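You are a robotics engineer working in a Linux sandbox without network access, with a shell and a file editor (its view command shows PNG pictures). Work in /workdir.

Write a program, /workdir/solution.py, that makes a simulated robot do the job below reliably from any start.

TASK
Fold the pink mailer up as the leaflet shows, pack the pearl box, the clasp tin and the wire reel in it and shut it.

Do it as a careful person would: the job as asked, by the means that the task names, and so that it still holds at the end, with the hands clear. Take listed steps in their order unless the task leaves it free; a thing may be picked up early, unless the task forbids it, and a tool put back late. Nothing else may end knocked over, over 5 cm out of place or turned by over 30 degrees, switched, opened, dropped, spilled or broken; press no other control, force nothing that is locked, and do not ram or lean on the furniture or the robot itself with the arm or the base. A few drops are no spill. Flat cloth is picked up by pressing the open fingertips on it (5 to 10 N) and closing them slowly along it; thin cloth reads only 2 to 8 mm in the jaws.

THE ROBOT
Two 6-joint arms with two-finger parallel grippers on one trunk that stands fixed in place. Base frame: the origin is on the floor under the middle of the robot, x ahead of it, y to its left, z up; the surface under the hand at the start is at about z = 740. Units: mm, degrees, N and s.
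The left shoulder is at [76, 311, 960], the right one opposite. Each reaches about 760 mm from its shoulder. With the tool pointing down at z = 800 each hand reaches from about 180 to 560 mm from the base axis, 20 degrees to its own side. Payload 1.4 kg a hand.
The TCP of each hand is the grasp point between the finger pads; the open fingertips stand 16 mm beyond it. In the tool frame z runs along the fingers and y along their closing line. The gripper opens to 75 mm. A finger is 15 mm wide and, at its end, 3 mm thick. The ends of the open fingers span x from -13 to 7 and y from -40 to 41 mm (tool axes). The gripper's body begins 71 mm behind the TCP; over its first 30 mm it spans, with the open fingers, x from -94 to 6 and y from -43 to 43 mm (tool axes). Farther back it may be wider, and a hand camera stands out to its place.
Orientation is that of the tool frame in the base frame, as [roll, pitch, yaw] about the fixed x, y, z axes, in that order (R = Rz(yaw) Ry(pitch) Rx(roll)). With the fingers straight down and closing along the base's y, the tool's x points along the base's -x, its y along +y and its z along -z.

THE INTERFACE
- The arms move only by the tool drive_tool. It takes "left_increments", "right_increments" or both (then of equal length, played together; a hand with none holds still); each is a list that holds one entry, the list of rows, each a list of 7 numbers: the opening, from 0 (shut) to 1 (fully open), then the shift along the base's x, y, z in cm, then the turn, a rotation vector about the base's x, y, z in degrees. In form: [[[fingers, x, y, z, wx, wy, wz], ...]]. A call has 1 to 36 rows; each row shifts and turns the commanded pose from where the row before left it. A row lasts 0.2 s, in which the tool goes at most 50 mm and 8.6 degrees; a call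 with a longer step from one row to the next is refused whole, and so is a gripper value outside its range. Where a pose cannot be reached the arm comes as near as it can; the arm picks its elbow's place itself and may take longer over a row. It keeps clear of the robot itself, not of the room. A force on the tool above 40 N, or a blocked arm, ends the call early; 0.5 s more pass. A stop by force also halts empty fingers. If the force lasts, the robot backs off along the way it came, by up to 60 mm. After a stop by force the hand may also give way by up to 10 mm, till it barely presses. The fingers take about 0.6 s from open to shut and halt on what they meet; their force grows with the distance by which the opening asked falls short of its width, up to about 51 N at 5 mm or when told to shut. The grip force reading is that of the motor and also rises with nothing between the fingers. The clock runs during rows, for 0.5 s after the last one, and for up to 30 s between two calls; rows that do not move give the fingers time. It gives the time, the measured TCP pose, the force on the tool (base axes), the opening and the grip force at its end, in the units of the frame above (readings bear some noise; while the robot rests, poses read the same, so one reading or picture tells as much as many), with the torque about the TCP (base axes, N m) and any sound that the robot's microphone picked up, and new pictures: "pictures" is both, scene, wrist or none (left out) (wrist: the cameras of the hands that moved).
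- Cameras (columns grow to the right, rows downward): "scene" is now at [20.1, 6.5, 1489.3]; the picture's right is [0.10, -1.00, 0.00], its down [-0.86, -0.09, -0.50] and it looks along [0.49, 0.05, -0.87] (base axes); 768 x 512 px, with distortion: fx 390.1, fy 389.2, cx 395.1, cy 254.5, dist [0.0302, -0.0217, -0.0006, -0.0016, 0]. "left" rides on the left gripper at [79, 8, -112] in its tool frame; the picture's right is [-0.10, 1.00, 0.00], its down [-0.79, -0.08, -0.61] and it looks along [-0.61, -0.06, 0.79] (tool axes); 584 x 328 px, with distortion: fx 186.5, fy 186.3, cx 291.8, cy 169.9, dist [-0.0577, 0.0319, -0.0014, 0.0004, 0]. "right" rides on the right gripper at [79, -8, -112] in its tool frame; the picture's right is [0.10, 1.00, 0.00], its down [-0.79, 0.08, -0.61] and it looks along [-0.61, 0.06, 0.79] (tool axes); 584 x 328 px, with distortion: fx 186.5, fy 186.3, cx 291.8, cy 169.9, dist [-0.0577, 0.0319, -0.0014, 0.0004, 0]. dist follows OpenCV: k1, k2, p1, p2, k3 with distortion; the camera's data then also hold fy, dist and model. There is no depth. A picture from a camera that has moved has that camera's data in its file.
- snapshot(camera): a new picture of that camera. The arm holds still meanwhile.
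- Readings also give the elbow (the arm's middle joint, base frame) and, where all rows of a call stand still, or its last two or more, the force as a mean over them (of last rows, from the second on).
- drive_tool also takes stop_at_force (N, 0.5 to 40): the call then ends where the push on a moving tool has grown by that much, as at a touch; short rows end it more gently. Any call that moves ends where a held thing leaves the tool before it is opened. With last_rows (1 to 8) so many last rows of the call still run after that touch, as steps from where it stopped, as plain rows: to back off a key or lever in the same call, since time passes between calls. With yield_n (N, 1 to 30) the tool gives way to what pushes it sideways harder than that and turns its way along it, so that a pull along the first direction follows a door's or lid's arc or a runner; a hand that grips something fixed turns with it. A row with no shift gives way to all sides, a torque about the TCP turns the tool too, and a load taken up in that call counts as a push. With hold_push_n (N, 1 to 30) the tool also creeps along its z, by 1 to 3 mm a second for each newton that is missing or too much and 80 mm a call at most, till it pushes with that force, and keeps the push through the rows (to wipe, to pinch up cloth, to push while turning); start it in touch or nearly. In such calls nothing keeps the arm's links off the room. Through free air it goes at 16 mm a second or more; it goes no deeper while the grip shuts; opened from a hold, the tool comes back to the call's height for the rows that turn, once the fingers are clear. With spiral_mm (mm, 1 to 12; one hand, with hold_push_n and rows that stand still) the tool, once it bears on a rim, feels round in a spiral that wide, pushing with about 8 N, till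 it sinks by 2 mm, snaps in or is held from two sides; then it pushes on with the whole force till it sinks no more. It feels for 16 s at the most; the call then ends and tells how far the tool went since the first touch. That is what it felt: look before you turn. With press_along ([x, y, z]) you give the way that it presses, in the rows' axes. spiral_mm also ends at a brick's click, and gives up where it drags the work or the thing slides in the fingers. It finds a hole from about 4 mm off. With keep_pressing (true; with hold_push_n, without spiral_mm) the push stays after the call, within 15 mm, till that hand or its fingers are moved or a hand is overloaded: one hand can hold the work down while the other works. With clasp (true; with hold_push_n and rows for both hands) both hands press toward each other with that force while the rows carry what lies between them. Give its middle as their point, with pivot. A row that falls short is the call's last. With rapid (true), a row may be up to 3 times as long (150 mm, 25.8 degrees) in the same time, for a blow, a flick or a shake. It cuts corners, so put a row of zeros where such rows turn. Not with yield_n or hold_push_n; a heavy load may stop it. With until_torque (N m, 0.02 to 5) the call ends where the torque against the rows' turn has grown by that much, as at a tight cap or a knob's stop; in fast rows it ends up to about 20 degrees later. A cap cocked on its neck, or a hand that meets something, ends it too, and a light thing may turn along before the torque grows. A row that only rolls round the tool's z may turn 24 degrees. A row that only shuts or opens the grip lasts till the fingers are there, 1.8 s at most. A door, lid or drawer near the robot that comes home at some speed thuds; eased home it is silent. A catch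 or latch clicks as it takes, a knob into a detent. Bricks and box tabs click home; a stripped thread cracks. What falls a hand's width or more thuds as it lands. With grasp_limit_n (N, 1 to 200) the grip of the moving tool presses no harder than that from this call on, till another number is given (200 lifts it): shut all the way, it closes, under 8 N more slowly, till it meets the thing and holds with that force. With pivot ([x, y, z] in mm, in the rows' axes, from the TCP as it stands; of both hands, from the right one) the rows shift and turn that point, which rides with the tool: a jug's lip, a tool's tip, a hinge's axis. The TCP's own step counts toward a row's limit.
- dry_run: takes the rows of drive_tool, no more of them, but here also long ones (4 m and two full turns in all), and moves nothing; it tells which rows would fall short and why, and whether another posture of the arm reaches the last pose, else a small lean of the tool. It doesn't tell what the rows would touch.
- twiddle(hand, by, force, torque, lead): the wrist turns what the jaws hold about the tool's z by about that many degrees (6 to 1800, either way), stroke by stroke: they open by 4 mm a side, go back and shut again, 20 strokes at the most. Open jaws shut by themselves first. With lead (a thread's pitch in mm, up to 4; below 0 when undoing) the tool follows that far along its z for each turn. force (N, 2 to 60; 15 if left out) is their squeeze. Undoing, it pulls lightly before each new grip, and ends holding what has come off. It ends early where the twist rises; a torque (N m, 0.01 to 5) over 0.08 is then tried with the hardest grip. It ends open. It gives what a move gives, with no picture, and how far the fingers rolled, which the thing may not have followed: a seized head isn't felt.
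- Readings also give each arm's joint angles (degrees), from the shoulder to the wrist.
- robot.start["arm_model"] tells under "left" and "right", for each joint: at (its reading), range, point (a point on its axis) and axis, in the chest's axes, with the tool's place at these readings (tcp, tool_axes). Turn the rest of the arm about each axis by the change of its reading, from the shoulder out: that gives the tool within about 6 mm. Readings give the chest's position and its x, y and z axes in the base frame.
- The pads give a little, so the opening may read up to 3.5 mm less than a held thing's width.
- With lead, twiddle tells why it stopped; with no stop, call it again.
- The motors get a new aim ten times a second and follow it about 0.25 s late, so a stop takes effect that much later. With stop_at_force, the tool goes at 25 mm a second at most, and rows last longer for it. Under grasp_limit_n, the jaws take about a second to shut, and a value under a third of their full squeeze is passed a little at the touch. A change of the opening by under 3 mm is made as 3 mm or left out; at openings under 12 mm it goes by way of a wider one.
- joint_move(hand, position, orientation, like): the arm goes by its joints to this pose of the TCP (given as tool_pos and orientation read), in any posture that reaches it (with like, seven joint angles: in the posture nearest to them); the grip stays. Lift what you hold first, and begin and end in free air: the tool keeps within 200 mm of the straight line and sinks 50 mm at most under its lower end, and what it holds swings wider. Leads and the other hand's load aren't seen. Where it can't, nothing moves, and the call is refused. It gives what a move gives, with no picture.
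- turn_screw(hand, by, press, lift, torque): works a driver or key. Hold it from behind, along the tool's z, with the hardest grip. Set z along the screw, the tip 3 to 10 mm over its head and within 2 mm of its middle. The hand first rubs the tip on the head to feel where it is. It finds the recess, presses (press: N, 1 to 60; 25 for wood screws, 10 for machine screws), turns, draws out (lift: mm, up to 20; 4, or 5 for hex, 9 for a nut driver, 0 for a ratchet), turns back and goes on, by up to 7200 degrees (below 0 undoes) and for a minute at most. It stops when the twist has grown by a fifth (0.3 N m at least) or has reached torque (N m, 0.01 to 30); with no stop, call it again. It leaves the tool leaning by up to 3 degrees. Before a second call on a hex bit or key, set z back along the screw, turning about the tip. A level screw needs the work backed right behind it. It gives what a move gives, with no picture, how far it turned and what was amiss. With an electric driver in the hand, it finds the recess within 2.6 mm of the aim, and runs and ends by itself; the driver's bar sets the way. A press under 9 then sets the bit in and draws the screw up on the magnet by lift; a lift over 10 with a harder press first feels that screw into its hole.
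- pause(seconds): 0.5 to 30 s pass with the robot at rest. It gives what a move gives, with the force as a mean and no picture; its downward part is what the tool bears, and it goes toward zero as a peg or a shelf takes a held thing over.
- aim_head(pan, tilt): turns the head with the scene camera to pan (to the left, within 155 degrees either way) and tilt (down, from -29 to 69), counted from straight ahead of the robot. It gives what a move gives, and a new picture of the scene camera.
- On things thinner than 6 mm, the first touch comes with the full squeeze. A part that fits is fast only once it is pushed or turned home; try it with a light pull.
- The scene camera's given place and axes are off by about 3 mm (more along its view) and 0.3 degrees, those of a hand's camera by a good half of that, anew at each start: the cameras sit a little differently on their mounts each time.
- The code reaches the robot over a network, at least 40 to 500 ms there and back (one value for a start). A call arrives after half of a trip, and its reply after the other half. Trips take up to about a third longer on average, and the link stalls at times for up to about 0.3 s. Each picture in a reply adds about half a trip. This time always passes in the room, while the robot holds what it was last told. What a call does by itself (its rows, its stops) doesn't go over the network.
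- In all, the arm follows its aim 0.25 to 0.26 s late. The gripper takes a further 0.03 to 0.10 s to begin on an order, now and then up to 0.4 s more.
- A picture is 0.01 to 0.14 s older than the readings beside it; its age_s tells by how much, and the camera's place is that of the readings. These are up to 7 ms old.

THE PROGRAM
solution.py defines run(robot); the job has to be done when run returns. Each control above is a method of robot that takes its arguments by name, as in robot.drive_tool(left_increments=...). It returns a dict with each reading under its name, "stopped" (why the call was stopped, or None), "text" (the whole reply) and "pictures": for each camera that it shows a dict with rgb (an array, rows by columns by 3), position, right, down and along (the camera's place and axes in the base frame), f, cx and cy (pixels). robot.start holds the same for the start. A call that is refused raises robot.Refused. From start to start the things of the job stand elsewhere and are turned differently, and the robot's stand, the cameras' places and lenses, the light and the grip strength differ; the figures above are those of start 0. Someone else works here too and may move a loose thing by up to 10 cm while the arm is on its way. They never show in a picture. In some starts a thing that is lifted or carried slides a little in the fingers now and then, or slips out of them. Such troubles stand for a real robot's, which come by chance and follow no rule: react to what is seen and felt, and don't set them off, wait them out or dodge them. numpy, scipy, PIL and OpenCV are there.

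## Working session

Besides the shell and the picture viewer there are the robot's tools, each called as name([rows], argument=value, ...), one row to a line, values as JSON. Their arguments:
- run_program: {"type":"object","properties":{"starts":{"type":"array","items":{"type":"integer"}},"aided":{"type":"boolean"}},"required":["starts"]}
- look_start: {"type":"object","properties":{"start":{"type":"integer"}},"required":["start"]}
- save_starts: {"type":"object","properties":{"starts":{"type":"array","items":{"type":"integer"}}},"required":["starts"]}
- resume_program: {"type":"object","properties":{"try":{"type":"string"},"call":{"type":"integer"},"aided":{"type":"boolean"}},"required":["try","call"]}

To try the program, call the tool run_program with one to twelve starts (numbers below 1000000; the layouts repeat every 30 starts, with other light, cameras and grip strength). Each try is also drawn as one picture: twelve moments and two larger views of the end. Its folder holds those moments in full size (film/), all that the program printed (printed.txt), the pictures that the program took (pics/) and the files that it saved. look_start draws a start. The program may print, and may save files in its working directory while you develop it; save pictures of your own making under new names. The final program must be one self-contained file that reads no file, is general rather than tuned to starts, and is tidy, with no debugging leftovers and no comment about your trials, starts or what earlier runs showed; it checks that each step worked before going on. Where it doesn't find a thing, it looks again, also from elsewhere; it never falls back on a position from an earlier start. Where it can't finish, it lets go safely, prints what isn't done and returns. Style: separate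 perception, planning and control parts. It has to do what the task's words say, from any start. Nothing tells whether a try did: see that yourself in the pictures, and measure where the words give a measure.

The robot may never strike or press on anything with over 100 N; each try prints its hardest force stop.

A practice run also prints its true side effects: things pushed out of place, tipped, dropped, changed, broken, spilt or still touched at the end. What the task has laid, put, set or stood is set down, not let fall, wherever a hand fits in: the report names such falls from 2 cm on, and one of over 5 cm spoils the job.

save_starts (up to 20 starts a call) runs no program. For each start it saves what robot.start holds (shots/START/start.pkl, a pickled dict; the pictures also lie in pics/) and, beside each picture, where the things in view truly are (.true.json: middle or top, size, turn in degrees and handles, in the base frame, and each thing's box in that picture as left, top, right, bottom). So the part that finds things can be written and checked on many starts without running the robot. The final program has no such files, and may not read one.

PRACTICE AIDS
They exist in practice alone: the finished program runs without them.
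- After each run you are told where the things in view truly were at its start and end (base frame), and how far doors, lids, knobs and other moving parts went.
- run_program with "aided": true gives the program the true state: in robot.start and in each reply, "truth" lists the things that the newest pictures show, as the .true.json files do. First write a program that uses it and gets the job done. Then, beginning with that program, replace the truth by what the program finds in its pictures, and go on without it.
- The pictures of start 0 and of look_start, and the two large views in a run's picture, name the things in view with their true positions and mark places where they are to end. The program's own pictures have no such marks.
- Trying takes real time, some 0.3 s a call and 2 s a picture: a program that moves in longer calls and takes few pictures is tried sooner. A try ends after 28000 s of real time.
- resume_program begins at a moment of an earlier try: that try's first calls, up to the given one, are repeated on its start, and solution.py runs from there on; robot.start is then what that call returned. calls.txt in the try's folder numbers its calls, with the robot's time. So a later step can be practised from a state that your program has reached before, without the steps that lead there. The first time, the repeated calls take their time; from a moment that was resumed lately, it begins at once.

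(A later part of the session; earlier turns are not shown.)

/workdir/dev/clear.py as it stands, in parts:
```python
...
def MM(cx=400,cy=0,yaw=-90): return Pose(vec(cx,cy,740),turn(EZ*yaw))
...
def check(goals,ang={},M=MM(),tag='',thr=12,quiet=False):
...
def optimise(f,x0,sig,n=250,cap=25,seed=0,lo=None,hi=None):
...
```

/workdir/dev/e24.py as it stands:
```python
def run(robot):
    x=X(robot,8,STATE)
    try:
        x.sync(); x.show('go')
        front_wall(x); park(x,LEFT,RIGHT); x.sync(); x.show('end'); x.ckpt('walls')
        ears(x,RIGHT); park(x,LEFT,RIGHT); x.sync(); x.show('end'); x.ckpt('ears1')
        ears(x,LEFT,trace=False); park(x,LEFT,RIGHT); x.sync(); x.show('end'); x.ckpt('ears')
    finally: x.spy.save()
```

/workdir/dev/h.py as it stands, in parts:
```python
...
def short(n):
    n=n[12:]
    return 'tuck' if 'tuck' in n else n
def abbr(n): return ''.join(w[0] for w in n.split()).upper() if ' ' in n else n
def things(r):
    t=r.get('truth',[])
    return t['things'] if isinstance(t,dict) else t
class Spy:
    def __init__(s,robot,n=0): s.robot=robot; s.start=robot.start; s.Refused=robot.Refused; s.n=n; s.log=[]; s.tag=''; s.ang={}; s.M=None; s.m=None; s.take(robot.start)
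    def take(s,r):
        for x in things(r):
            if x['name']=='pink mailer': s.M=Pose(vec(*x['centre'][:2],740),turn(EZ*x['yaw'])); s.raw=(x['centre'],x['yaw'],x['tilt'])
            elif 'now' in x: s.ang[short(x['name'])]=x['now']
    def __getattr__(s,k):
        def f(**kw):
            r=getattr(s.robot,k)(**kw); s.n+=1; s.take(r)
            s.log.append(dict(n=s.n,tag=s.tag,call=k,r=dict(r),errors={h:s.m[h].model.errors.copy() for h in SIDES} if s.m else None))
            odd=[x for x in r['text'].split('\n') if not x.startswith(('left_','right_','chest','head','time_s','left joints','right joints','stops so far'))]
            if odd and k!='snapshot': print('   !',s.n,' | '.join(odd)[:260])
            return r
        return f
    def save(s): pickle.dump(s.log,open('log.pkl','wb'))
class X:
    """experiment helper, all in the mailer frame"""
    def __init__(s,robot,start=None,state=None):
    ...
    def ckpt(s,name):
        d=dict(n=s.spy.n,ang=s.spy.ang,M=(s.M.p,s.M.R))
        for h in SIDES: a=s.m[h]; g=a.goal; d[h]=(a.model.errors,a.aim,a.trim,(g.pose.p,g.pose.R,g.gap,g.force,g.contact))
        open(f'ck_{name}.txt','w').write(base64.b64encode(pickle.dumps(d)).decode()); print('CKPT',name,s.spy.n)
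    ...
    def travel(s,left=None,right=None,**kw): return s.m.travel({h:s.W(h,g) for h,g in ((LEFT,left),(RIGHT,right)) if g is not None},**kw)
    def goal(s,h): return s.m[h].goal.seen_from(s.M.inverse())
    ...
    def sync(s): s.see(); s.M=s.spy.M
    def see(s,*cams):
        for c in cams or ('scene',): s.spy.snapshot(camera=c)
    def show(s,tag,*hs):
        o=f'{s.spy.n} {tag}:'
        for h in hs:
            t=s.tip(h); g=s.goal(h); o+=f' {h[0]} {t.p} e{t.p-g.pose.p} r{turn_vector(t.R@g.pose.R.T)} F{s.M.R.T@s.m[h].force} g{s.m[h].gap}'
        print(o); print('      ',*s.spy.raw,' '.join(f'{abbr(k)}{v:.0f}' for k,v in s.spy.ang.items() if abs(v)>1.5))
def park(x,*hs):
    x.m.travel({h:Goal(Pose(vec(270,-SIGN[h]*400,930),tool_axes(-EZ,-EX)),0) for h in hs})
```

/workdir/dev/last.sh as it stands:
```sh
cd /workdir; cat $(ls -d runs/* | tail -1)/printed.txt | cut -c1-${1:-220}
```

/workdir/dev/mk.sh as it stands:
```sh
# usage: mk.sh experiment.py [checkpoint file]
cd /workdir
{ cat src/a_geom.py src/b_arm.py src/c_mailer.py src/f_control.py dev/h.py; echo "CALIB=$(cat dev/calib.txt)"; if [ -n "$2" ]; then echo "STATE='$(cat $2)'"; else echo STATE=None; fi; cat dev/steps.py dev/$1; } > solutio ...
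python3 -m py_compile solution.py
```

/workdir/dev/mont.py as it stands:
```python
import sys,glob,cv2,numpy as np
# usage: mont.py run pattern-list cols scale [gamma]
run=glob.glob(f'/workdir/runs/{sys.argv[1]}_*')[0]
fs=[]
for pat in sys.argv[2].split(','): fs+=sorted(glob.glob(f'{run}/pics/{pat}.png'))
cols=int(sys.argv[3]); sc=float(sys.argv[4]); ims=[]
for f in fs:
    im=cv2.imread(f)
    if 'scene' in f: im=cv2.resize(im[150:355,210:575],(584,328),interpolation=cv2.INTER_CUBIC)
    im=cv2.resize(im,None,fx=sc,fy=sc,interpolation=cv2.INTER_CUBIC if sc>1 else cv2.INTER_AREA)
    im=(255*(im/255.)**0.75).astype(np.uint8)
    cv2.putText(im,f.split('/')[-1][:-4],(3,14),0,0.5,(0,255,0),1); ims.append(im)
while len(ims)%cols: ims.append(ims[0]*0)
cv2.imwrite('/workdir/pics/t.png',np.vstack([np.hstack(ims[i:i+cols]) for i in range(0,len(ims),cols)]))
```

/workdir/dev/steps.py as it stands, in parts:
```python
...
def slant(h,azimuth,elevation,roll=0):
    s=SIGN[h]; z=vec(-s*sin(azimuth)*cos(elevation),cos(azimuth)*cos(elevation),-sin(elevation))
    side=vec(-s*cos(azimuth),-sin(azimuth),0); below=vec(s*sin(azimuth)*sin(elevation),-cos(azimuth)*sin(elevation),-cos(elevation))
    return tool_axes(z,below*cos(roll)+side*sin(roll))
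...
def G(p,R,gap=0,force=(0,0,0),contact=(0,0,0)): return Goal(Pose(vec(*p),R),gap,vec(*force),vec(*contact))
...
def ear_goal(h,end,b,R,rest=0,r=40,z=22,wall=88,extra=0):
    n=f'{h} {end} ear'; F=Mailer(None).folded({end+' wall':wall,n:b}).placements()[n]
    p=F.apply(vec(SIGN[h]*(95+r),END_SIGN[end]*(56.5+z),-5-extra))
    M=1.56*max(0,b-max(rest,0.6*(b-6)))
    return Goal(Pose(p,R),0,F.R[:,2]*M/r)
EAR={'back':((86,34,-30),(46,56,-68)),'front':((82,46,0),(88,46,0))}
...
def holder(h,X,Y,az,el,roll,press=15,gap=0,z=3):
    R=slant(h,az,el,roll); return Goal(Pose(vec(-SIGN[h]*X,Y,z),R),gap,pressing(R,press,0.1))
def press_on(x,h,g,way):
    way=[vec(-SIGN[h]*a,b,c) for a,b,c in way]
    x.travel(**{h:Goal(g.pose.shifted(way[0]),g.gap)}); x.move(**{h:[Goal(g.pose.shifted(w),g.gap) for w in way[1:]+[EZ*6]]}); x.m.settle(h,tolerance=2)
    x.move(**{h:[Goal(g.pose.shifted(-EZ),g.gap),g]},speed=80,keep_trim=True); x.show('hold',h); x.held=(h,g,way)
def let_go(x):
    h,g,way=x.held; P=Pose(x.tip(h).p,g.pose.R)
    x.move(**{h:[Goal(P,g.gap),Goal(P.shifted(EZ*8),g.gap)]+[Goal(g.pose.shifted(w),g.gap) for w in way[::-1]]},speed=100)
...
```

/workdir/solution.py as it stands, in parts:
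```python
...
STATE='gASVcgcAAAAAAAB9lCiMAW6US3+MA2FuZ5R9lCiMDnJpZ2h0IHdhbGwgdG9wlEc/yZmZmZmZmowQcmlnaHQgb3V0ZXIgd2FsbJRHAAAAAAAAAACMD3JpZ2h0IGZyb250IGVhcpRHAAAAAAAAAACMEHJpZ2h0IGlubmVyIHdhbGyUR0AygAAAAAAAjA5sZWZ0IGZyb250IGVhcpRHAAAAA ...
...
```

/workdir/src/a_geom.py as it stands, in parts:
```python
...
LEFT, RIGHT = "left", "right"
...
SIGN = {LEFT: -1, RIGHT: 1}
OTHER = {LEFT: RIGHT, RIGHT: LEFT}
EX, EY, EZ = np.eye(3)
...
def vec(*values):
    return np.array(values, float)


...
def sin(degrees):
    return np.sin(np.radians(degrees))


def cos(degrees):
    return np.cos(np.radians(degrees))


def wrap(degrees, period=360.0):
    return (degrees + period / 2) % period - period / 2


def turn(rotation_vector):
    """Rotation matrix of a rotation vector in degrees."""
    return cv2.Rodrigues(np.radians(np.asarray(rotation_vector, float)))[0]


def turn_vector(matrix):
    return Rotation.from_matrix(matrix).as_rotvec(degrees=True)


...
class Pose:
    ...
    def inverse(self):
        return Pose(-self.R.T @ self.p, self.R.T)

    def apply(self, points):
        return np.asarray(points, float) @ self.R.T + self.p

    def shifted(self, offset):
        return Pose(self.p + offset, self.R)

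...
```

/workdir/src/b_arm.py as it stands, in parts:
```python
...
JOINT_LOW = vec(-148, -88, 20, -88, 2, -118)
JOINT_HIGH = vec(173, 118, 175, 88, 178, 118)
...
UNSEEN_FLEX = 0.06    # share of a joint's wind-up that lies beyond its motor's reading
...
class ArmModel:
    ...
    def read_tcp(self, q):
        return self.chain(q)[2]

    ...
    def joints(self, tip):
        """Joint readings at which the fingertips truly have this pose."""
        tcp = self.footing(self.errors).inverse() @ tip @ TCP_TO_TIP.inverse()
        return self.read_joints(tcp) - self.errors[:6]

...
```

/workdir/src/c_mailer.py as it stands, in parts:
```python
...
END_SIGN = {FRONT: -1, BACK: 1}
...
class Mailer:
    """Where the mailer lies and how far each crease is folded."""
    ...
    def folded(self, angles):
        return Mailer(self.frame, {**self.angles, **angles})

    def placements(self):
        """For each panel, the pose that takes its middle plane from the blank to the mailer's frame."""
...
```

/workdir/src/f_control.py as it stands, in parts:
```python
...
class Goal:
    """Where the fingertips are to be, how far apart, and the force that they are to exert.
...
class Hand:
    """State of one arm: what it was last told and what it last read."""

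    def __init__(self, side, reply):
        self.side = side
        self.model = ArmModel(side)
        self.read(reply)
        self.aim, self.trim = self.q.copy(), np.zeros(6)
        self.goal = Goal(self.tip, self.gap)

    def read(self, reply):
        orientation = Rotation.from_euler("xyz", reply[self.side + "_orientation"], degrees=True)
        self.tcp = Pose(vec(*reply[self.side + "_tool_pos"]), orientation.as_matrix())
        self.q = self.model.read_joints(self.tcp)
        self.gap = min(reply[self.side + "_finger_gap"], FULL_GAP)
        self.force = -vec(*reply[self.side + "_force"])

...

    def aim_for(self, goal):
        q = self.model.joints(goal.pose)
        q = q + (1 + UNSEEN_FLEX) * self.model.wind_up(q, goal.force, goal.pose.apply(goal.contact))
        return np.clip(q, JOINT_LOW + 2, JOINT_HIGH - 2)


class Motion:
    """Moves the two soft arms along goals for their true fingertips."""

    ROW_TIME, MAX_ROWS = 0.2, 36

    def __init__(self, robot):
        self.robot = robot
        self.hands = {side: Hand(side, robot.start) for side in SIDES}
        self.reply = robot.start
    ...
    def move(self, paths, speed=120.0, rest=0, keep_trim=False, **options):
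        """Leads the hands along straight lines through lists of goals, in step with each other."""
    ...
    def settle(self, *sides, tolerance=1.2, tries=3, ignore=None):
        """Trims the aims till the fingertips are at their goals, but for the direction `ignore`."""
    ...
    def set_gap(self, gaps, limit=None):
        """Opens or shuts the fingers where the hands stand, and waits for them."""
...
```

```bash
cd /workdir && python3 - <<'EOF'
s=open('dev/h.py').read()
old=s[s.index("    def take(s,r):"):s.index("    def __getattr__")]
new='''    def take(s,r):
        seen={}
        for x in things(r):
            if x['name']=='pink mailer': s.M=Pose(vec(*x['centre'][:2],740),turn(EZ*x['yaw'])); s.raw=(x['centre'],x['yaw'],x['tilt'])
            elif 'now' in x: s.ang[short(x['name'])]=x['now']; seen[short(x['name'])]=x
            elif 'pink' not in x['name']: s.items[x['name']]=x
        if not seen or s.M is None: return
        s.fresh=set(seen); ax=lambda n: s.M.R.T@vec(*seen[n]['axis'])
        def tilt(n,e):
            u=ax(n)*(-1 if 'right' in n else 1)*e; return np.degrees(np.arctan2(u[2],u[1]*e))
        def put(n,v):
            if n not in s.fresh and len(v): s.ang[n]=float(np.mean(v)); s.fresh.add(n)
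        for end,e in END_SIGN.items(): put(end+' wall',[tilt(n,e) for n in seen if n.endswith(end+' ear')])
        if 'back wall' in s.fresh: put('lid',[wrap(tilt(n,1)-s.ang['back wall']) for n in seen if 'wing' in n])
'''
s=s.replace(old,new).replace("s.ang={}; s.M=None;","s.ang={}; s.items={}; s.fresh=set(); s.M=None;")
s=s.replace("f'{abbr(k)}{v:.0f}' for k,v in s.spy.ang.items() if abs(v)>1.5","f'{abbr(k)}{v:.0f}'+'?'*(k not in s.spy.fresh) for k,v in sorted(s.spy.ang.items()) if abs(v)>1.5")
open('dev/h.py','w').write(s)
s=open('src/f_control.py').read()
old=s[s.index("    def aim_for(self, goal):"):s.index("class Motion")]
new='''    def aim_for(self, goal):
        q = self.model.joints(goal.pose)
        wind_up = (1 + UNSEEN_FLEX) * self.model.wind_up(q, goal.force, goal.pose.apply(goal.contact))
        slack = self.model.read_tcp(q).inverse() @ self.model.read_tcp(q + wind_up)
        wind_up /= max(1.0, np.linalg.norm(slack.p) / self.MOST_LAG,
                       np.linalg.norm(turn_vector(slack.R)) / self.MOST_TWIST)
        return np.clip(q + wind_up, JOINT_LOW + 2, JOINT_HIGH - 2)


'''
s=s.replace(old,new).replace('''what it last read."""
''','''what it last read."""

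    MOST_LAG, MOST_TWIST = 106.0, 20.5    # aimed farther off than this, an arm counts as blocked
''')
open('src/f_control.py','w').write(s)
EOF
cat >> dev/steps.py <<'EOF'
def push(x,goals,share=0.8,**kw):
    h,g,_=x.held
    def brace(p):
        side=p.force*vec(1,1,0); down=max(0,-p.force[2]); n=np.linalg.norm(side)
        return replace(g,force=g.force*max(0.65,1-down/30)-share*side*max(0,n-0.35*down)/max(n,1e-6))
    x.move(**{OTHER[h]:goals,h:[brace(p) for p in goals]},**kw)
EOF
sh dev/mk.sh e24.py runs/046_start8/ck_back.txt
```

```text
(no output)
```

resume_program(try="046_start8", call=127, aided=true)

```text
start 8: the program ran to its end; ended at 443 s after 109 calls; force stops 0; side effects: none; picture: runs/048_start8/film.png
truly, at the start (base frame, mm): pink mailer middle [394.0, -21.0, 741.0], turned -88.0 degrees; pearl box middle [666.0, 266.0, 748.0], turned 91.0 degrees; pink mailer inside top [398.0, -21.0, 743.0], turned -88.0 degrees; clasp tin middle [423.0, 296.0, 748.0], turned 148.0 degrees; wire reel middle [491.0, -398.0, 748.0], turned 29.0 degrees; pink mailer right wall top middle [400.0, -186.0, 741.0], turned to 0.0 degrees (shut 90.0, open 0.0); pink mailer right outer wall middle [399.0, -151.0, 741.0], turned to -0.0 degrees (shut 90.0, open 0.0); pink mailer right front ear middle [312.0, -144.0, 741.0], turned to -0.0 degrees (shut 90.0, open 0.0); pink mailer right inner wall middle [402.0, -220.0, 741.0], turned to 0.0 degrees (shut 90.0, open 0.0); pink mailer left front ear middle [303.0, 95.0, 741.0], turned to -0.0 degrees (shut 90.0, open 0.0); pink mailer left outer wall middle [389.0, 109.0, 741.0], turned to -0.0 degrees (shut 90.0, open 0.0); pink mailer left wall top middle [387.0, 144.0,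 741.0], turned to 0.0 degrees (shut 90.0, open 0.0); pink mailer right back ear middle [485.0, -138.0, 741.0], turned to 0.0 degrees (shut 90.0, open 0.0); pink mailer left inner wall middle [386.0, 178.0, 741.0], turned to 0.0 degrees (shut 90.0, open 0.0); pink mailer front wall middle [306.0, -25.0, 741.0], turned to 0.0 degrees (shut 90.0, open 0.0); pink mailer left back ear middle [476.0, 102.0, 741.0], turned to 0.0 degrees (shut 90.0, open 0.0)
truly, at the end (base frame, mm): pink mailer middle [484.0, 2.0, 741.0], turned -86.0 degrees; pearl box middle [666.0, 266.0, 748.0], turned 91.0 degrees; pink mailer inside top [488.0, 2.0, 743.0], turned -86.0 degrees; clasp tin middle [423.0, 296.0, 748.0], turned 148.0 degrees; wire reel middle [491.0, -398.0, 748.0], turned 29.0 degrees; pink mailer left inner wall middle [470.0, 199.0, 751.0], turned to 16.5 degrees (shut 90.0, open 0.0); pink mailer right inner wall middle [497.0, -195.0, 751.0], turned to 18.4 degrees (shut 90.0, open 0.0); pink mailer left front ear middle [421.0, 117.0, 772.0], turned to 5.8 degrees (shut 90.0, open 0.0); pink mailer right front ear middle [437.0, -122.0, 772.0], turned to 4.8 degrees (shut 90.0, open 0.0); pink mailer left wall top middle [473.0, 166.0, 742.0], turned to 0.8 degrees (shut 90.0, open 0.0); pink mailer right wall top middle [495.0, -163.0, 742.0], turned to 0.2 degrees (shut 90.0, open 0.0); pink mailer left outer wall middle [475.0, 131.0, 742.0], turned to 0.0 degrees (shut 90.0, open 0.0); pink mailer right outer wall middle [493.0, -128.0, 742.0], turned to 0.0 degrees (shut 90.0, open 0.0); pink mailer left back ear middle [521.0, 102.0, 779.0], turned to 82.9 degrees (shut 90.0, open 0.0); pink mailer left lid wing middle [576.0, 118.0, 852.0], turned to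 0.1 degrees (shut 90.0, open 0.0); pink mailer right back ear middle [535.0, -94.0, 779.0], turned to 81.5 degrees (shut 90.0, open 0.0)
truly, parts that move: pink mailer right wall top turns from 90 (shut) to 0 (open) degrees: 0 at the start, 0 to 0.3 on the way, 0.2 at the end; pink mailer right outer wall turns from 90 (shut) to 0 (open) degrees: -0 at the start, -0.1 to 0.5 on the way, 0 at the end; pink mailer right front ear turns from 90 (shut) to 0 (open) degrees: -0 at the start, -29.6 to 22 on the way, 4.8 at the end; pink mailer right inner wall turns from 90 (shut) to 0 (open) degrees: 0 at the start, 0 to 18.5 on the way, 18.4 at the end; pink mailer left front ear turns from 90 (shut) to 0 (open) degrees: -0 at the start, -29.6 to 23.4 on the way, 5.8 at the end; pink mailer left outer wall turns from 90 (shut) to 0 (open) degrees: -0 at the start, -1.1 to 0.1 on the way, 0 at the end; pink mailer left wall top turns from 90 (shut) to 0 (open) degrees: 0 at the start, 0 to 1.2 on the way, 0.8 at the end; pink mailer right back ear turns from 90 (shut) to 0 (open) degrees: 0 at the start, -7.9 to 149.7 on the way, 81.5 at the end
   [437.0, -5.0, 741.0] -86.0 0 BW69 FW88 LBE-8 LFE-14 LIW16? RBE142 RFE-14 RIW18? RLW21
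173 off: r [181.6   1.4  82.6] e[-1.8 -2.5  1. ] r[-0.1 -0.1  0.3] F[1.4 0.2 1.8] g0.0
       [437.0, -5.0, 741.0] -86.0 0 BW69 FW88 LBE-8 LFE-14 LIW16? RBE82 RFE-14 RIW18 RLW21?
178 front 45: r [131.3 -44.6  25.4] e[  4.5 -11.7  -3.1] r[-2.3 -0.5 -0.6] F[-0.5  1.   2.6] g0.0
       [438.0, -4.0, 742.0] -86.0 0 BW69 FW96 LBE-8 LFE-14 LIW16? RBE82 RFE22 RIW18 RLW21?
180 front 90: r [113.5 -30.8  25.7] e[ 13.5 -13.1  -3.6] r[-3.5 -1.8 -1.6] F[-6.2  5.  -3.3] g0.0
       [448.0, 1.0, 742.0] -80.0 0 BW70 FW96 LBE-8 LFE-14 LIW16? RBE82 RFE21 RIW18 RLW21?
182 front 130: r [ 68.1 -38.9  28.8] e[ -5.1 -15.1  -0.2] r[-3.1  0.7  0.6] F[-0.3 -0.5 -0.3] g0.0
       [450.0, 4.0, 741.0] -78.0 0 BW70 FW95 LBE-8 LFE-14 LIW16 RBE82 RFE5 RIW18? RLW21?
184 front 150: r [ 59.2 -55.1  24.2] e[ -3.6 -21.8  -4.3] r[-4.3  0.7  0.4] F[ 1.  -1.3  0.1] g0.0
       [450.0, 4.0, 741.0] -78.0 0 BW70 FW88 LBE-8 LFE-14 LIW16 RBE82 RFE5 RIW18? RLW21?
189 held: r [ 61.8 -38.6  29.4] e[-1.1 -5.2  0.8] r[-1.2  0.1 -0. ] F[ 0.3 -1.3 -0.7] g0.0
       [451.0, 4.0, 741.0] -78.0 0 BW70 FW95 LBE-8 LFE-14 LIW16 RBE82 RFE5 RIW18? RLW21?
191 off: r [184.  -43.7  81.6] e[ 0.6 -1.9  2.6] r[-0.1  0.1  0.2] F[ 0.7  3.4 -0.1] g0.0
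       [459.0, 6.0, 741.0] -72.0 0 BW70 FW88 LBE-8 LFE-14 LIW16 RBE82? RFE5 RIW18 RLW21?
195 end:
       [459.0, 5.0, 741.0] -72.0 0 BW70 FW88 LBE-8 LFE-14 LIW16 RBE82? RFE5 RIW18 RLW21?
CKPT ears1 195
200 hold: r [56.2 -7.2  4.4] e[-1.8  1.8  1.4] r[0.  0.7 0.1] F[ -0.5   2.9 -16.8] g0.0
       [459.0, 5.0, 741.0] -72.0 0 BW70 FW88 LBE-8? LFE-14 LIW16? RBE82 RFE5 RIW18 RLW21
213 held: l [-63.2  43.   33.6] e[-0.4  0.7 -0.6] r[-0.1  0.1  0.4] F[ 1.1  0.7 -0.6] g0.0
       [460.0, 5.0, 741.0] -72.0 0 BW67 FW88 LBE144 LFE-14 LIW16? RBE82 RFE5 RIW18? RLW21?
215 off: l [-183.5   11.9   89.9] e[-0.1  0.5  1.9] r[-0.  -0.3  0.2] F[-1.6 -1.   0.8] g0.0
       [460.0, 5.0, 741.0] -72.0 0 BW67 FW88 LBE83 LFE-14 LIW16 RBE82 RFE5 RIW18? RLW21?
229 held: l [-59.7 -34.4  29.1] e[ 3.2 -1.1  0.6] r[-0.2 -0.5 -0.2] F[-1.1  1.8  0.7] g0.0
       [475.0, 0.0, 741.0] -79.0 0 BW68 FW98 LBE83 LFE6 LIW16? RBE82 RFE5 RIW18 RLW21?
231 off: l [-183.7  -42.2   80.3] e[-0.3 -0.4  1.4] r[ 0.1 -0.2  0. ] F[-1.  -1.8  1.1] g0.0
       [484.0, 2.0, 741.0] -86.0 0 BW69 FW88 LBE83? LFE6 LIW16 RBE82 RFE5 RIW18 RLW21
236 end:
       [484.0, 2.0, 741.0] -86.0 0 BW69 FW88 LBE83 LFE6 LIW16 RBE82 RFE5 RIW18 RLW21?
CKPT ears 236
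```

```bash
cd /workdir && sh dev/last.sh 170 | head -40
```

```text
128 go:
       [429.0, 0.0, 741.0] -90.0 0 BW84 FW16 LIW16 RBE-8 RIW18 RLW23
131 hold: l [-76.4  23.6   5.4] e[ 1.6 -1.4  2.4] r[-0.3  0.1 -0. ] F[  1.2   1.8 -15.5] g0.0
       [429.0, -1.0, 741.0] -90.0 0 BW84 FW15 LBE-8 LIW16 RBE-8 RIW18? RLW23?
135 45: r [ -35.9 -109.4   32.1] e[-2.  -3.4 -0.3] r[-0.5  0.4  0.6] F[3.5 1.1 2.9] g0.0
       [430.0, -1.0, 741.0] -90.0 0 BW84 FW34 LBE-8 LIW16 RBE-8? RIW18? RLW23?
137 90: r [-29.3 -59.7  58.8] e[-1.3  1.8  7.3] r[0.4 0.5 0.4] F[-0.1  3.1 -0.3] g0.0
       [437.0, -4.0, 741.0] -86.0 0 BW83 FW84 LBE-8 LIW16 RBE-8? RIW18? RLW23?
139 135: r [-29.7 -23.6  42.8] e[-1.7  1.   2.4] r[ 0.1  0.2 -0. ] F[ 0.3  1.4 -2.7] g0.0
       [437.0, -4.0, 741.0] -86.0 0 BW83 FW128 LBE-8 LIW16 RBE-8? RIW18? RLW23?
141 152: r [-30.5 -17.1  32.8] e[-2.5 -2.4  3.4] r[-0.8  0.7  1.7] F[ -0.1   4.4 -12.3] g0.0
       [437.0, -4.0, 741.0] -86.0 0 BW83 FW143 LBE-8 LFE-16 LIW16 RBE-8? RFE-16 RIW18? RLW23?
146 held: r [-31.1 -15.1  29.5] e[-3.1 -0.4  0.1] r[-0.1  0.4  0.2] F[ 0.6  4.8 -9. ] g0.0 l [-73.8  24.9   5.7] e[ 4.2 -0.1  2.7] r[-0.1 -0.7 -0.2] F[ 0.4 -2.  -9.5] g0.
       [437.0, -4.0, 741.0] -86.0 0 BW83 FW147 LBE-8 LFE-30 LIW16 RBE-8? RFE-30 RIW18? RLW23?
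148 off: r [ 12.8 -95.7 111.2] e[ 0.8 -0.6  1.3] r[0.1 0.  0. ] F[ 2.  -2.   0.4] g0.0
       [437.0, -4.0, 741.0] -86.0 0 BW83 FW88 LBE-8 LFE-14 LIW16 RBE-8? RFE-14 RIW18? RLW23
152 end:
       [437.0, -4.0, 741.0] -86.0 0 BW83 FW88 LBE-8 LFE-14 LIW16 RBE-8? RFE-14 RIW18 RLW23
CKPT walls 152
156 hold: l [-57.6  -7.6   5.3] e[0.4 1.4 2.3] r[ 0.2 -0.4  0. ] F[  0.1   2.2 -20.1] g0.0
       [437.0, -4.0, 741.0] -86.0 0 BW83 FW88 LBE-8 LFE-14 LIW16 RBE-8? RFE-14 RIW18? RLW23?
   MARGIN right [185.   86.4  49.1] [  -1.1   51.2   83.    45.3   34.5 -120.7]
161 back 45: r [132.2  41.   33.1] e[5.4 6.  2.9] r[ 1.3 -0.9 -1.1] F[-1.3 -2.7  1.2] g0.0
       [437.0, -5.0, 741.0] -86.0 0 BW94 FW88 LBE-8 LFE-14 LIW16? RBE40 RFE-14 RIW18 RLW21
163 back 90: r [94.7 16.6 33.8] e[-5.3 -3.3  1.7] r[-0.3  0.7  0.6] F[-0.2 -3.4  0.9] g0.0
       [437.0, -5.0, 741.0] -86.0 0 BW81 FW88 LBE-8 LFE-14 LIW16? RBE100 RFE-14 RIW18 RLW21
165 back 130: r [63.5 32.  40.8] e[-9.6  6.1  9.5] r[1.9 1.9 1.2] F[-2.3  0.4 -0.7] g0.0
       [437.0, -5.0, 741.0] -86.0 0 BW71 FW88 LBE-8 LFE-14 LIW16? RBE135 RFE-14 RIW18? RLW21
167 back 150: r [55.4 45.1 42.7] e[-7.4  9.6 12.5] r[2.8 1.5 0.6] F[-1.6  2.1 -1.7] g0.0
       [437.0, -5.0, 741.0] -86.0 0 BW69 FW88 LBE-8 LFE-14 LIW16? RBE150 RFE-14 RIW18? RLW21
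171 held: r [62.2 35.9 29.7] e[-0.6  0.5 -0.5] r[-0.1 -0.1 -0.2] F[ 0.7  0.4 -0.1] g0.0
       [437.0, -5.0, 741.0] -86.0 0 BW69 FW88 LBE-8 LFE-14 LIW16? RBE142 RFE-14 RIW18? RLW21
173 off: r [181.6   1.4  82.6] e[-1.8 -2.5  1. ] r[-0.1 -0.1  0.3] F[1.4 0.2 1.8] g0.0
       [437.0, -5.0, 741.0] -86.0 0 BW69 FW88 LBE-8 LFE-14 LIW16? RBE82 RFE-14 RIW18 RLW21?
178 front 45: r [131.3 -44.6  25.4] e[  4.5 -11.7  -3.1] r[-2.3 -0.5 -0.6] F[-0.5  1.   2.6] g0.0
       [438.0, -4.0, 742.0] -86.0 0 BW69 FW96 LBE-8 LFE-14 LIW16? RBE82 RFE22 RIW18 RLW21?
180 front 90: r [113.5 -30.8  25.7] e[ 13.5 -13.1  -3.6] r[-3.5 -1.8 -1.6] F[-6.2  5.  -3.3] g0.0
       [448.0, 1.0, 742.0] -80.0 0 BW70 FW96 LBE-8 LFE-14 LIW16? RBE82 RFE21 RIW18 RLW21?
182 front 130: r [ 68.1 -38.9  28.8] e[ -5.1 -15.1  -0.2] r[-3.1  0.7  0.6] F[-0.3 -0.5 -0.3] g0.0
       [450.0, 4.0, 741.0] -78.0 0 BW70 FW95 LBE-8 LFE-14 LIW16 RBE82 RFE5 RIW18? RLW21?
```

```bash
cd /workdir && cat >> dev/steps.py <<'EOF'
def ear_step(h,end,b,rest=0,wall=86,extra=0,E=None):
    a,c=np.array(E or EAR[end]); T=(0,45,90,120,152)
    g=ear_goal(h,end,b,slant(h,*(a+(c-a)*np.clip(b/152,0,1))),rest,r=43,z=np.interp(b,T,(10,15,24,17,10)),wall=wall,extra=extra)
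    if not rest: g.force=g.force+EZ*np.interp(b,T,(0,0.4,0,-1.2,-1.8))
    return g
EOF
cat > /tmp/k.py <<'EOF'
exec(open('/workdir/dev/clear.py').read())
import time,sys
M=MM(435); end=sys.argv[1]
base={'front wall':86,'back wall':86,'right inner wall':18,'left inner wall':18,'right lid wing':22,'right front ear':-10,'right back ear':90,'left front ear':90,'left back ear':90}
H=holder(LEFT,-58,-9,14,62,12)
def f(*p):
    out=[]
    for b in (-30,0,45,90,120,152):
        a=dict(base); a[f'right {end} ear']=max(b,-10)
        o=check({LEFT:H,RIGHT:ear_step(RIGHT,end,b,E=(p[:3],p[3:]))},a,M,quiet=True)
        out.append([(d+((30 if b==0 and end=='back' else 12) if n.endswith(f'finger-right {end} ear') else 6 if 'lid' in n or 'tuck' in n else 0),f'{b}:'+n) for d,n in o if n[:2]!='l.'])
    return out
for x0 in eval(sys.argv[2]): optimise(f,x0,[8]*6,n=180)
EOF
(python3 /tmp/k.py back "[(86,34,-30,46,56,-68),(70,40,-50,40,60,-60),(80,35,60,20,50,0)]" > /tmp/a.txt &  python3 /tmp/k.py front "[(60,50,0,90,50,0),(60,50,40,90,50,20)]" > /tmp/b.txt; wait); cat /tmp/a.txt /tmp/b.txt
```

```text
[94, 38, -17, 53, 50, -47] [(14, '45:r.finger-right back ear'), (15, '152:r.body-front wall'), (15, '120:r.body-right front ear'), (15, '-30:r.finger-right back ear'), (16, '-30:r.cam-table'), (16, '90:r.finger-right back ear')]
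[50, 30, -49, 62, 59, -60] [(5, '-30:r.finger-right back ear'), (13, '0:r.body-right inner wall'), (13, '-30:r.body-right lid wing'), (14, '-30:r.body-right inner wall'), (15, '45:r.finger-right back ear'), (15, '120:r.body-right front ear')]
[86, 36, 62, 12, 41, 11] [(19, '152:r.body-front wall'), (19, '152:r.body-right lid wing'), (19, '90:r.body-right lid wing'), (19, '120:r.body-front wall'), (20, '120:r.body-right lid wing'), (20, '152:r.body-right front ear')]
[25, 39, -29, 88, 46, 9] [(17, '90:r.finger-right front ear'), (17, '120:r.finger-right front ear'), (17, '152:r.finger-front wall'), (17, '45:r.finger-right front ear'), (18, '152:r.finger-right front ear'), (18, '152:r.cam-right inner wall')]
[14, 41, 20, 91, 46, 1] [(16, '120:r.finger-right front ear'), (17, '0:r.finger-right front ear'), (17, '90:r.finger-right front ear'), (17, '152:r.finger-right front ear'), (17, '45:r.finger-right front ear'), (19, '-30:r.camx')]
```

```bash
cd /workdir && cat >> dev/steps.py <<'EOF'
EAR={'back':((88,36,60),(12,42,10)),'front':((35,42,-15),(88,46,5))}
def ears(x,h,top=152,trace=True,ends=('back','front')):
    press_on(x,OTHER[h],holder(OTHER[h],-58,-9,14,62,12),[(-10,-30,110),(0,-5,50)]); s=SIGN[h]
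    for end in ends:
        w=x.spy.ang[end+' wall']; e=END_SIGN[end]
        g=ear_step(h,end,-32,wall=w); out=Goal(g.pose.shifted(vec(s*50,0,60)))
        x.travel(**{h:out}); x.move(**{h:[Goal(g.pose.shifted(vec(s*25,0,8))),g]}); x.m.settle(h,tolerance=2)
        for seq in ((0,20,45),(70,90),(110,130),(140,top)):
            push(x,[ear_step(h,end,b,wall=w) for b in seq],speed=60)
            if trace: x.see(); x.show(f'{end} {seq[-1]}',h)
        x.m.settle(h,ignore=EZ); x.spy.pause(seconds=4); x.see(); x.show('held',h)
        g=ear_step(h,end,70,90,wall=w)
        push(x,[ear_step(h,end,b,90,wall=w) for b in (130,110,90)]+[g,Goal(g.pose.shifted(vec(s*70,-20,50)))],speed=80); x.see(); x.show('off',h)
    park(x,h); let_go(x)
EOF
cat > dev/e24.py <<'EOF'
def run(robot):
    x=X(robot,8,STATE)
    try:
        x.sync(); x.show('go')
        ears(x,RIGHT); park(x,LEFT,RIGHT); x.sync(); x.show('end'); x.ckpt('ears1')
        ears(x,LEFT,trace=False); park(x,LEFT,RIGHT); x.sync(); x.show('end'); x.ckpt('ears')
    finally: x.spy.save()
EOF
sed -i "s/        print(o); print('      ',\*s.spy.raw,/        print(o,'\\\\n     ',*[int(v) for v in s.spy.raw[0][:2]],*[int(v) for v in s.spy.raw[1:]],/" dev/h.py; sh dev/mk.sh e24.py runs/048_start8/ck_walls.txt; grep -n "print(o" dev/h.py
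```

```text
64:        print(o,'\n     ',*[int(v) for v in s.spy.raw[0][:2]],*[int(v) for v in s.spy.raw[1:]],' '.join(f'{abbr(k)}{v:.0f}'+'?'*(k not in s.spy.fresh) for k,v in sorted(s.spy.ang.items()) if abs(v)>1.5))
```

resume_program(try="048_start8", call=152, aided=true)

```text
start 8: the program ran to its end; ended at 439 s after 74 calls; force stops 0; side effects: none; picture: runs/049_start8/film.png
truly, at the start (base frame, mm): pink mailer middle [394.0, -21.0, 741.0], turned -88.0 degrees; pearl box middle [666.0, 266.0, 748.0], turned 91.0 degrees; pink mailer inside top [398.0, -21.0, 743.0], turned -88.0 degrees; clasp tin middle [423.0, 296.0, 748.0], turned 148.0 degrees; wire reel middle [491.0, -398.0, 748.0], turned 29.0 degrees; pink mailer right wall top middle [400.0, -186.0, 741.0], turned to 0.0 degrees (shut 90.0, open 0.0); pink mailer right outer wall middle [399.0, -151.0, 741.0], turned to -0.0 degrees (shut 90.0, open 0.0); pink mailer right front ear middle [312.0, -144.0, 741.0], turned to -0.0 degrees (shut 90.0, open 0.0); pink mailer right inner wall middle [402.0, -220.0, 741.0], turned to 0.0 degrees (shut 90.0, open 0.0); pink mailer left front ear middle [303.0, 95.0, 741.0], turned to -0.0 degrees (shut 90.0, open 0.0); pink mailer left outer wall middle [389.0, 109.0, 741.0], turned to -0.0 degrees (shut 90.0, open 0.0); pink mailer left wall top middle [387.0, 144.0, 741.0], turned to 0.0 degrees (shut 90.0, open 0.0); pink mailer right back ear middle [485.0, -138.0, 741.0], turned to 0.0 degrees (shut 90.0, open 0.0); pink mailer left inner wall middle [386.0, 178.0, 741.0], turned to 0.0 degrees (shut 90.0, open 0.0); pink mailer front wall middle [306.0, -25.0, 741.0], turned to 0.0 degrees (shut 90.0, open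 0.0); pink mailer left back ear middle [476.0, 102.0, 741.0], turned to 0.0 degrees (shut 90.0, open 0.0)
truly, at the end (base frame, mm): pink mailer middle [438.0, -5.0, 741.0], turned -86.0 degrees; pearl box middle [666.0, 266.0, 748.0], turned 91.0 degrees; pink mailer inside top [442.0, -4.0, 743.0], turned -86.0 degrees; clasp tin middle [423.0, 296.0, 748.0], turned 148.0 degrees; wire reel middle [491.0, -398.0, 748.0], turned 29.0 degrees; pink mailer left inner wall middle [425.0, 193.0, 750.0], turned to 16.5 degrees (shut 90.0, open 0.0); pink mailer right inner wall middle [451.0, -202.0, 751.0], turned to 18.4 degrees (shut 90.0, open 0.0); pink mailer left wall top middle [427.0, 160.0, 742.0], turned to 0.2 degrees (shut 90.0, open 0.0); pink mailer right wall top middle [449.0, -169.0, 742.0], turned to 0.2 degrees (shut 90.0, open 0.0); pink mailer right front ear middle [406.0, -102.0, 776.0], turned to 90.0 degrees (shut 90.0, open 0.0); pink mailer left front ear middle [394.0, 88.0, 776.0], turned to 90.1 degrees (shut 90.0, open 0.0); pink mailer left outer wall middle [430.0, 125.0, 742.0], turned to 0.0 degrees (shut 90.0, open 0.0); pink mailer right outer wall middle [446.0, -134.0, 742.0], turned to 0.0 degrees (shut 90.0, open 0.0); pink mailer left lid wing middle [523.0, 111.0, 854.0], turned to 0.1 degrees (shut 90.0, open 0.0); pink mailer right lid wing middle [529.0, -107.0, 857.0], turned to 22.4 degrees (shut 90.0, open 0.0); pink mailer left back ear middle [474.0, 93.0, 778.0], turned to 89.7 degrees (shut 90.0, open 0.0)
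truly, parts that move: pink mailer right wall top turns from 90 (shut) to 0 (open) degrees: 0 at the start, 0 to 0.2 on the way, 0.2 at the end; pink mailer right outer wall turns from 90 (shut) to 0 (open) degrees: -0 at the start, -0 to -0 on the way, 0 at the end; pink mailer right front ear turns from 90 (shut) to 0 (open) degrees: -0 at the start, -29.6 to 168.8 on the way, 90 at the end; pink mailer right inner wall turns from 90 (shut) to 0 (open) degrees: 0 at the start, 0 to 18.5 on the way, 18.4 at the end; pink mailer left front ear turns from 90 (shut) to 0 (open) degrees: -0 at the start, -29.6 to 168.1 on the way, 90.1 at the end; pink mailer left outer wall turns from 90 (shut) to 0 (open) degrees: -0 at the start, -0 to -0 on the way, 0 at the end; pink mailer left wall top turns from 90 (shut) to 0 (open) degrees: 0 at the start, 0 to 0.2 on the way, 0.2 at the end; pink mailer right back ear turns from 90 (shut) to 0 (open) degrees: 0 at the start, -7.9 to 153.3 on the way, 89.9 at the end
.5 -0.5] r[-0.4  0.5  0.1] F[-1.9  2.7 -1.2] g0.0 
      437 -5 -86 0 BW77 FW88 LBE-8 LFE-14 LIW16? RBE151 RFE-14 RIW18? RLW22
172 held: r [59.  32.2 12.1] e[-0.3 -1.1 -2.2] r[-0.3 -0.   0.1] F[-1.1  1.6  0. ] g0.0 
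      437 -5 -86 0 BW77 FW88 LBE-8 LFE-14 LIW16? RBE153 RFE-14 RIW18? RLW22
174 off: r [185.3  -0.4  78.2] e[ 0.9 -0.8  2.2] r[0.3 0.4 0.2] F[ 1.1 -0.8  2.1] g0.0 
      437 -5 -86 0 BW77 FW88 LBE-8 LFE-14 LIW16? RBE90 RFE-14 RIW18 RLW22?
179 front 45: r [129.4 -32.4  17.5] e[ 0.4 -2.1 -0.2] r[ 0.3 -0.  -0.1] F[-0.6  3.   0.6] g0.0 
      437 -5 -86 0 BW77 FW87 LBE-8 LFE-14 LIW16? RBE90 RFE49 RIW18 RLW22?
181 front 90: r [ 97.2 -13.5  31. ] e[-2.8  1.1  3.7] r[0.9 1.  0.2] F[-1.8  3.  -0.5] g0.0 
      437 -5 -86 0 BW77 FW86 LBE-8 LFE-14 LIW16? RBE90 RFE97 RIW18 RLW22?
183 front 130: r [ 67.1 -31.1  14.1] e[ -4.1 -10.1  -3.7] r[-1.8  0.6  0.6] F[-0.9  1.3 -0.6] g0.0 
      437 -5 -86 0 BW77 FW85 LBE-8 LFE-14 LIW16? RBE90 RFE144 RIW18 RLW22?
185 front 152: r [ 59.7 -46.9   8.2] e[  0.3 -14.6  -4.4] r[-2.8  0.2  0.2] F[-1.1  2.  -0.4] g0.0 
      437 -5 -86 0 BW77 FW80 LBE-8 LFE-14 LIW16? RBE90 RFE169 RIW18 RLW22?
189 held: r [ 58.8 -33.    6.4] e[-0.6 -0.6 -6.2] r[-0.2 -0.2  0.1] F[-0.6  0.  -0.7] g0.0 
      437 -5 -86 0 BW77 FW80 LBE-8 LFE-14 LIW16? RBE90 RFE153 RIW18 RLW22?
191 off: r [184.1 -39.3  74.9] e[-0.3 -0.6  1.7] r[ 0.2  0.1 -0.1] F[-0.1 -0.8  1.3] g0.0 
      437 -5 -86 0 BW77 FW79 LBE-8 LFE-14 LIW16? RBE90 RFE90 RIW18 RLW22?
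195 end: 
      438 -5 -86 0 BW77 FW78 LBE-8 LFE-14 LIW16 RBE90? RFE90 RIW18 RLW22
CKPT ears1 195
198 hold: r [54.9 -9.   4.5] e[-3.1 -0.   1.5] r[ 0.6 -0.3  0.4] F[ -0.7  -1.6 -15.8] g0.0 
      438 -5 -86 0 BW77 FW79 LBE-8? LFE-14 LIW16? RBE90 RFE90 RIW18 RLW22
207 held: l [-58.8  35.3  13. ] e[ 0.6  0.5 -3.8] r[-0.1  0.3  0.1] F[ 1.7  1.8 -0.8] g0.0 
      438 -5 -86 0 BW72 FW79 LBE153 LFE-14 LIW16? RBE90 RFE90 RIW18? RLW22?
209 off: l [-182.4    3.9   80.1] e[2.  0.5 0.3] r[-0.4 -0.1  0.1] F[-0.8  2.1 -0.8] g0.0 
      438 -5 -86 0 BW72 FW79 LBE90 LFE-14 LIW16 RBE90 RFE90 RIW18? RLW22?
220 held: l [-58.7 -34.1   6.7] e[ 0.7  0.2 -9.5] r[ 0.3 -0.2 -0.4] F[-0.6 -1.1 -0.4] g0.0 
      438 -5 -86 0 BW72 FW81 LBE90 LFE156 LIW16 RBE90 RFE90 RIW18? RLW22?
222 off: l [-182.8  -42.5   78.5] e[ 1.6 -0.  -0.3] r[-0.4 -0.3 -0.1] F[-1.8 -2.7  1.3] g0.0 
      438 -5 -86 0 BW72 FW78 LBE90? LFE90 LIW16 RBE90 RFE90 RIW18 RLW22?
226 end: 
      438 -5 -86 0 BW72 FW78 LBE90 LFE90 LIW16 RBE90? RFE90 RIW18 RLW22
CKPT ears 226
```

```bash
cd /workdir && sh dev/last.sh 130 | head -14; python3 dev/mont.py 049 '*73_scene,*74_scene' 2 1; ls runs/049_start8/pics | tail -3
```

```text
153 go: 
      437 -4 -86 0 BW83 FW88 LBE-8 LFE-14 LIW16 RBE-8? RFE-14 RIW18 RLW23
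157 hold: l [-58.2  -8.6   5.1] e[-0.2  0.4  2.1] r[ 0.1 -0.1 -0. ] F[  0.    3.3 -18.1] g0.0 
      437 -4 -86 0 BW83 FW88 LBE-8 LFE-14 LIW16 RBE-8? RFE-14 RIW18? RLW23?
163 back 45: r [130.9  34.7  20.6] e[1.9 3.1 1. ] r[ 0.6 -0.2 -0. ] F[-1.4 -4.5  2.4] g0.0 
      437 -5 -86 0 BW81 FW88 LBE-8 LFE-14 LIW16? RBE40 RFE-14 RIW18 RLW22
165 back 90: r [98.  15.2 32.4] e[-2.  -1.4  2. ] r[0.2 0.3 0.5] F[-1.7 -0.4  0.6] g0.0 
      437 -5 -86 0 BW78 FW88 LBE-8 LFE-14 LIW16? RBE89 RFE-14 RIW18 RLW22
167 back 130: r [70.1 16.3 17.5] e[-1.1 -6.  -3. ] r[-0.8  0.2  0.4] F[-0.3  2.1 -1.2] g0.0 
      437 -5 -86 0 BW77 FW88 LBE-8 LFE-14 LIW16? RBE127 RFE-14 RIW18? RLW22
169 back 152: r [59.  30.8 13.8] e[-0.4 -2.5 -0.5] r[-0.4  0.5  0.1] F[-1.9  2.7 -1.2] g0.0 
      437 -5 -86 0 BW77 FW88 LBE-8 LFE-14 LIW16? RBE151 RFE-14 RIW18? RLW22
172 held: r [59.  32.2 12.1] e[-0.3 -1.1 -2.2] r[-0.3 -0.   0.1] F[-1.1  1.6  0. ] g0.0 
      437 -5 -86 0 BW77 FW88 LBE-8 LFE-14 LIW16? RBE153 RFE-14 RIW18? RLW22
263_scene.png
267_scene.json
267_scene.pngTraceback (most recent call last):
  File "/workdir/dev/mont.py", line 14, in <module>
    cv2.imwrite('/workdir/pics/t.png',np.vstack([np.hstack(ims[i:i+cols]) for i in range(0,len(ims),cols)]))
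                                      ~~~~~~~~~^^^^^^^^^^^^^^^^^^^^^^^^^^^^^^^^^^^^^^^^^^^^^^^^^^^^^^^^^^^^
    return _nx.concatenate(arrs, 0, dtype=dtype, casting=casting)
           ~~~~~~~~~~~~~~~^^^^^^^^^^^^^^^^^^^^^^^^^^^^^^^^^^^^^^^
ValueError: need at least one array to concatenate
```

```bash
cd /workdir && cat >> dev/steps.py <<'EOF'
def hem_angles(h,a,t): return {h+' outer wall':a,h+' wall top':max(0,(t-18*max(0,1-t/70))/2),h+' inner wall':t-max(0,(t-18*max(0,1-t/70))/2)}
def hem_goal(h,a,t,rho,gap,el,lean,F,Y0=-8,az=90):
    s=SIGN[h]; P=Mailer(None).folded(hem_angles(h,a,t)).placements()[h+' inner wall']
    R=turn(EX*lean)@slant(h,az,el,90); up=R[:,1]*np.sign(R[:,1]@vec(-s*sin(el),0,cos(el)))
    p=P.apply(vec(s*(168.1+rho),Y0,-1.5-3*max(0,1-(a+t-el-40)/50)*0))
    return G(p-up*gap/2,R,gap,(s*F[0],0,F[1]))
HEM=[(8,22,40,0,30,0,(0,0.4)),(30,35,40,0,28,0,(-0.5,0.2)),(52,52,38,0,24,4,(-1,0)),(56,55,36,25,22,6,(-1,0)),(60,57,34,50,20,8,(-1.2,-0.3)),(72,62,30,50,22,12,(-1.8,-0.8)),(88,70,32,50,42,24,(-2,-1.5)),
     (90,100,38,49,66,30,(-2.2,-1.8)),(90,130,40,40,83,30,(-2.6,-1.7)),(90,150,38,28,88,30,(-3,-1.3)),(90,168,36,17,90,30,(-2,-0.5)),(90,180,35,10,90,30,(0,0))]
def side(x,h,trace=True):
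    press_on(x,OTHER[h],holder(OTHER[h],-58,-9,14,62,12),[(-10,-30,110),(0,-5,50)]); s=SIGN[h]; R=slant(h,80,30,90)
    x.travel(**{h:G((s*255,-8,70),R)}); x.move(**{h:G((s*245,-8,8),R)}); x.m.settle(h)
    x.move(**{h:G((s*214,-8,8),R)},speed=40,keep_trim=True); x.see(); x.show('under',h)
    for w in HEM:
        push(x,[hem_goal(h,*w,az=np.interp(w[4],(30,70),(78,90)))],speed=50,grasp_limit_n=20)
        if trace: x.see(); x.show(str(w[:2]),h)
    x.m.set_gap({h:0},limit=20); x.see(); x.show('pinch',h)
    g=x.goal(h); x.m.set_gap({h:30}); x.see(); x.show('open',h)
    x.move(**{h:Goal(g.pose.shifted(-g.pose.R[:,2]*70),30)}); park(x,h); let_go(x)
EOF
cat > /tmp/k.py <<'EOF'
exec(open('/workdir/dev/clear.py').read())
M=MM(435)
base={'front wall':86,'back wall':86,'left inner wall':18,'right lid wing':22,'right front ear':90,'right back ear':90,'left front ear':90,'left back ear':90}
H=holder(LEFT,-58,-9,14,62,12)
check({LEFT:H,RIGHT:G((214,-8,8),slant(RIGHT,80,30,90))},base,M,'in')
for w in HEM:
    g=hem_goal(RIGHT,*w,az=np.interp(w[4],(30,70),(78,90))); check({LEFT:H,RIGHT:g},{**base,**hem_angles(RIGHT,*w[:2])},M,f'{w[:2]} {g.pose.p}')
EOF
python3 /tmp/k.py | cut -c1-250 | sed 's/l q\[[^]]*\] mg[0-9]* wind[0-9]*//'
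```

```text
in   r q[-11.  56.  99.  27.  30.  -2.] mg28 wind0 | l.body-left front ear 11
(8, 22) [203.  -8.  31.]   r q[-10.  50. 105.  22.  30.   4.] mg28 wind2 | r.finger-right inner wall -1, l.body-left front ear 11
(30, 35) [176.  -8.  73.]   r q[ -6.  42. 109.  19.  29.  12.] mg26 wind2 | r.finger-right inner wall 9, l.body-left front ear 11
(52, 52) [131.  -8.  95.]   r q[ -0.  37. 118.  -3.  26.  27.] mg24 wind3 | l.body-left front ear 11
(56, 55) [128.  -8.  83.]   r q[ -0.  40. 120. -12.  25.  29.] mg22 wind3 | l.body-left front ear 11
(60, 57) [124.  -6.  70.]   r q[ -0.  43. 121. -22.  23.  32.] mg21 wind3 | l.body-left front ear 11
(72, 62) [106.  -5.  68.]   r q[  3.  43. 123. -30.  27.  35.] mg25 wind5 | l.body-left front ear 11
(88, 70) [84. -3. 66.]   r q[ 12.  31. 126. -20.  50.  26.] mg48 wind8 | l.body-left front ear 11
(90, 100) [78. -3. 55.]   r q[ 24.  26. 122.  -5.  80.  22.] mg53 wind10 | r.body-right lid wing 9, l.body-left front ear 11, r.finger-right outer wall 12
(90, 130) [80. -7. 41.]   r q[ 32.  29. 116.   6.  99.  28.] mg59 wind14 | r.finger-right outer wall -8, r.finger-right wall top 8, r.finger-right front ear 10, l.body-left front ear 11, r.body-right lid 
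(90, 150) [85. -8. 34.]   r q[ 33.  31. 114.   8. 104.  29.] mg61 wind18 | r.finger-right front ear -9, r.finger-right outer wall -6, r.finger-right wall top 5, r.finger-right inner wall 10, l.body-left f
(90, 168) [91. -8. 30.]   r q[ 33.  32. 113.   9. 106.  30.] mg62 wind13 | r.finger-right inner wall -13, r.finger-right front ear -9, r.finger-right outer wall -6, r.finger-right wall top 5, l.body-left 
(90, 180) [95. -8. 30.]   r q[ 33.  31. 114.   8. 106.  29.] mg61 wind0 | r.finger-right front ear -10, r.finger-right outer wall -6, r.finger-right inner wall -6, r.finger-right wall top 5, l.body-left f
```

```bash
cd /workdir && cat > dev/e25.py <<'EOF'
def run(robot):
    x=X(robot,8,STATE)
    try:
        x.sync(); x.show('go')
        side(x,RIGHT); park(x,LEFT,RIGHT); x.sync(); x.show('end'); x.ckpt('side1')
    finally: x.spy.save()
EOF
sh dev/mk.sh e25.py runs/049_start8/ck_ears.txt
```

```text
(no output)
```

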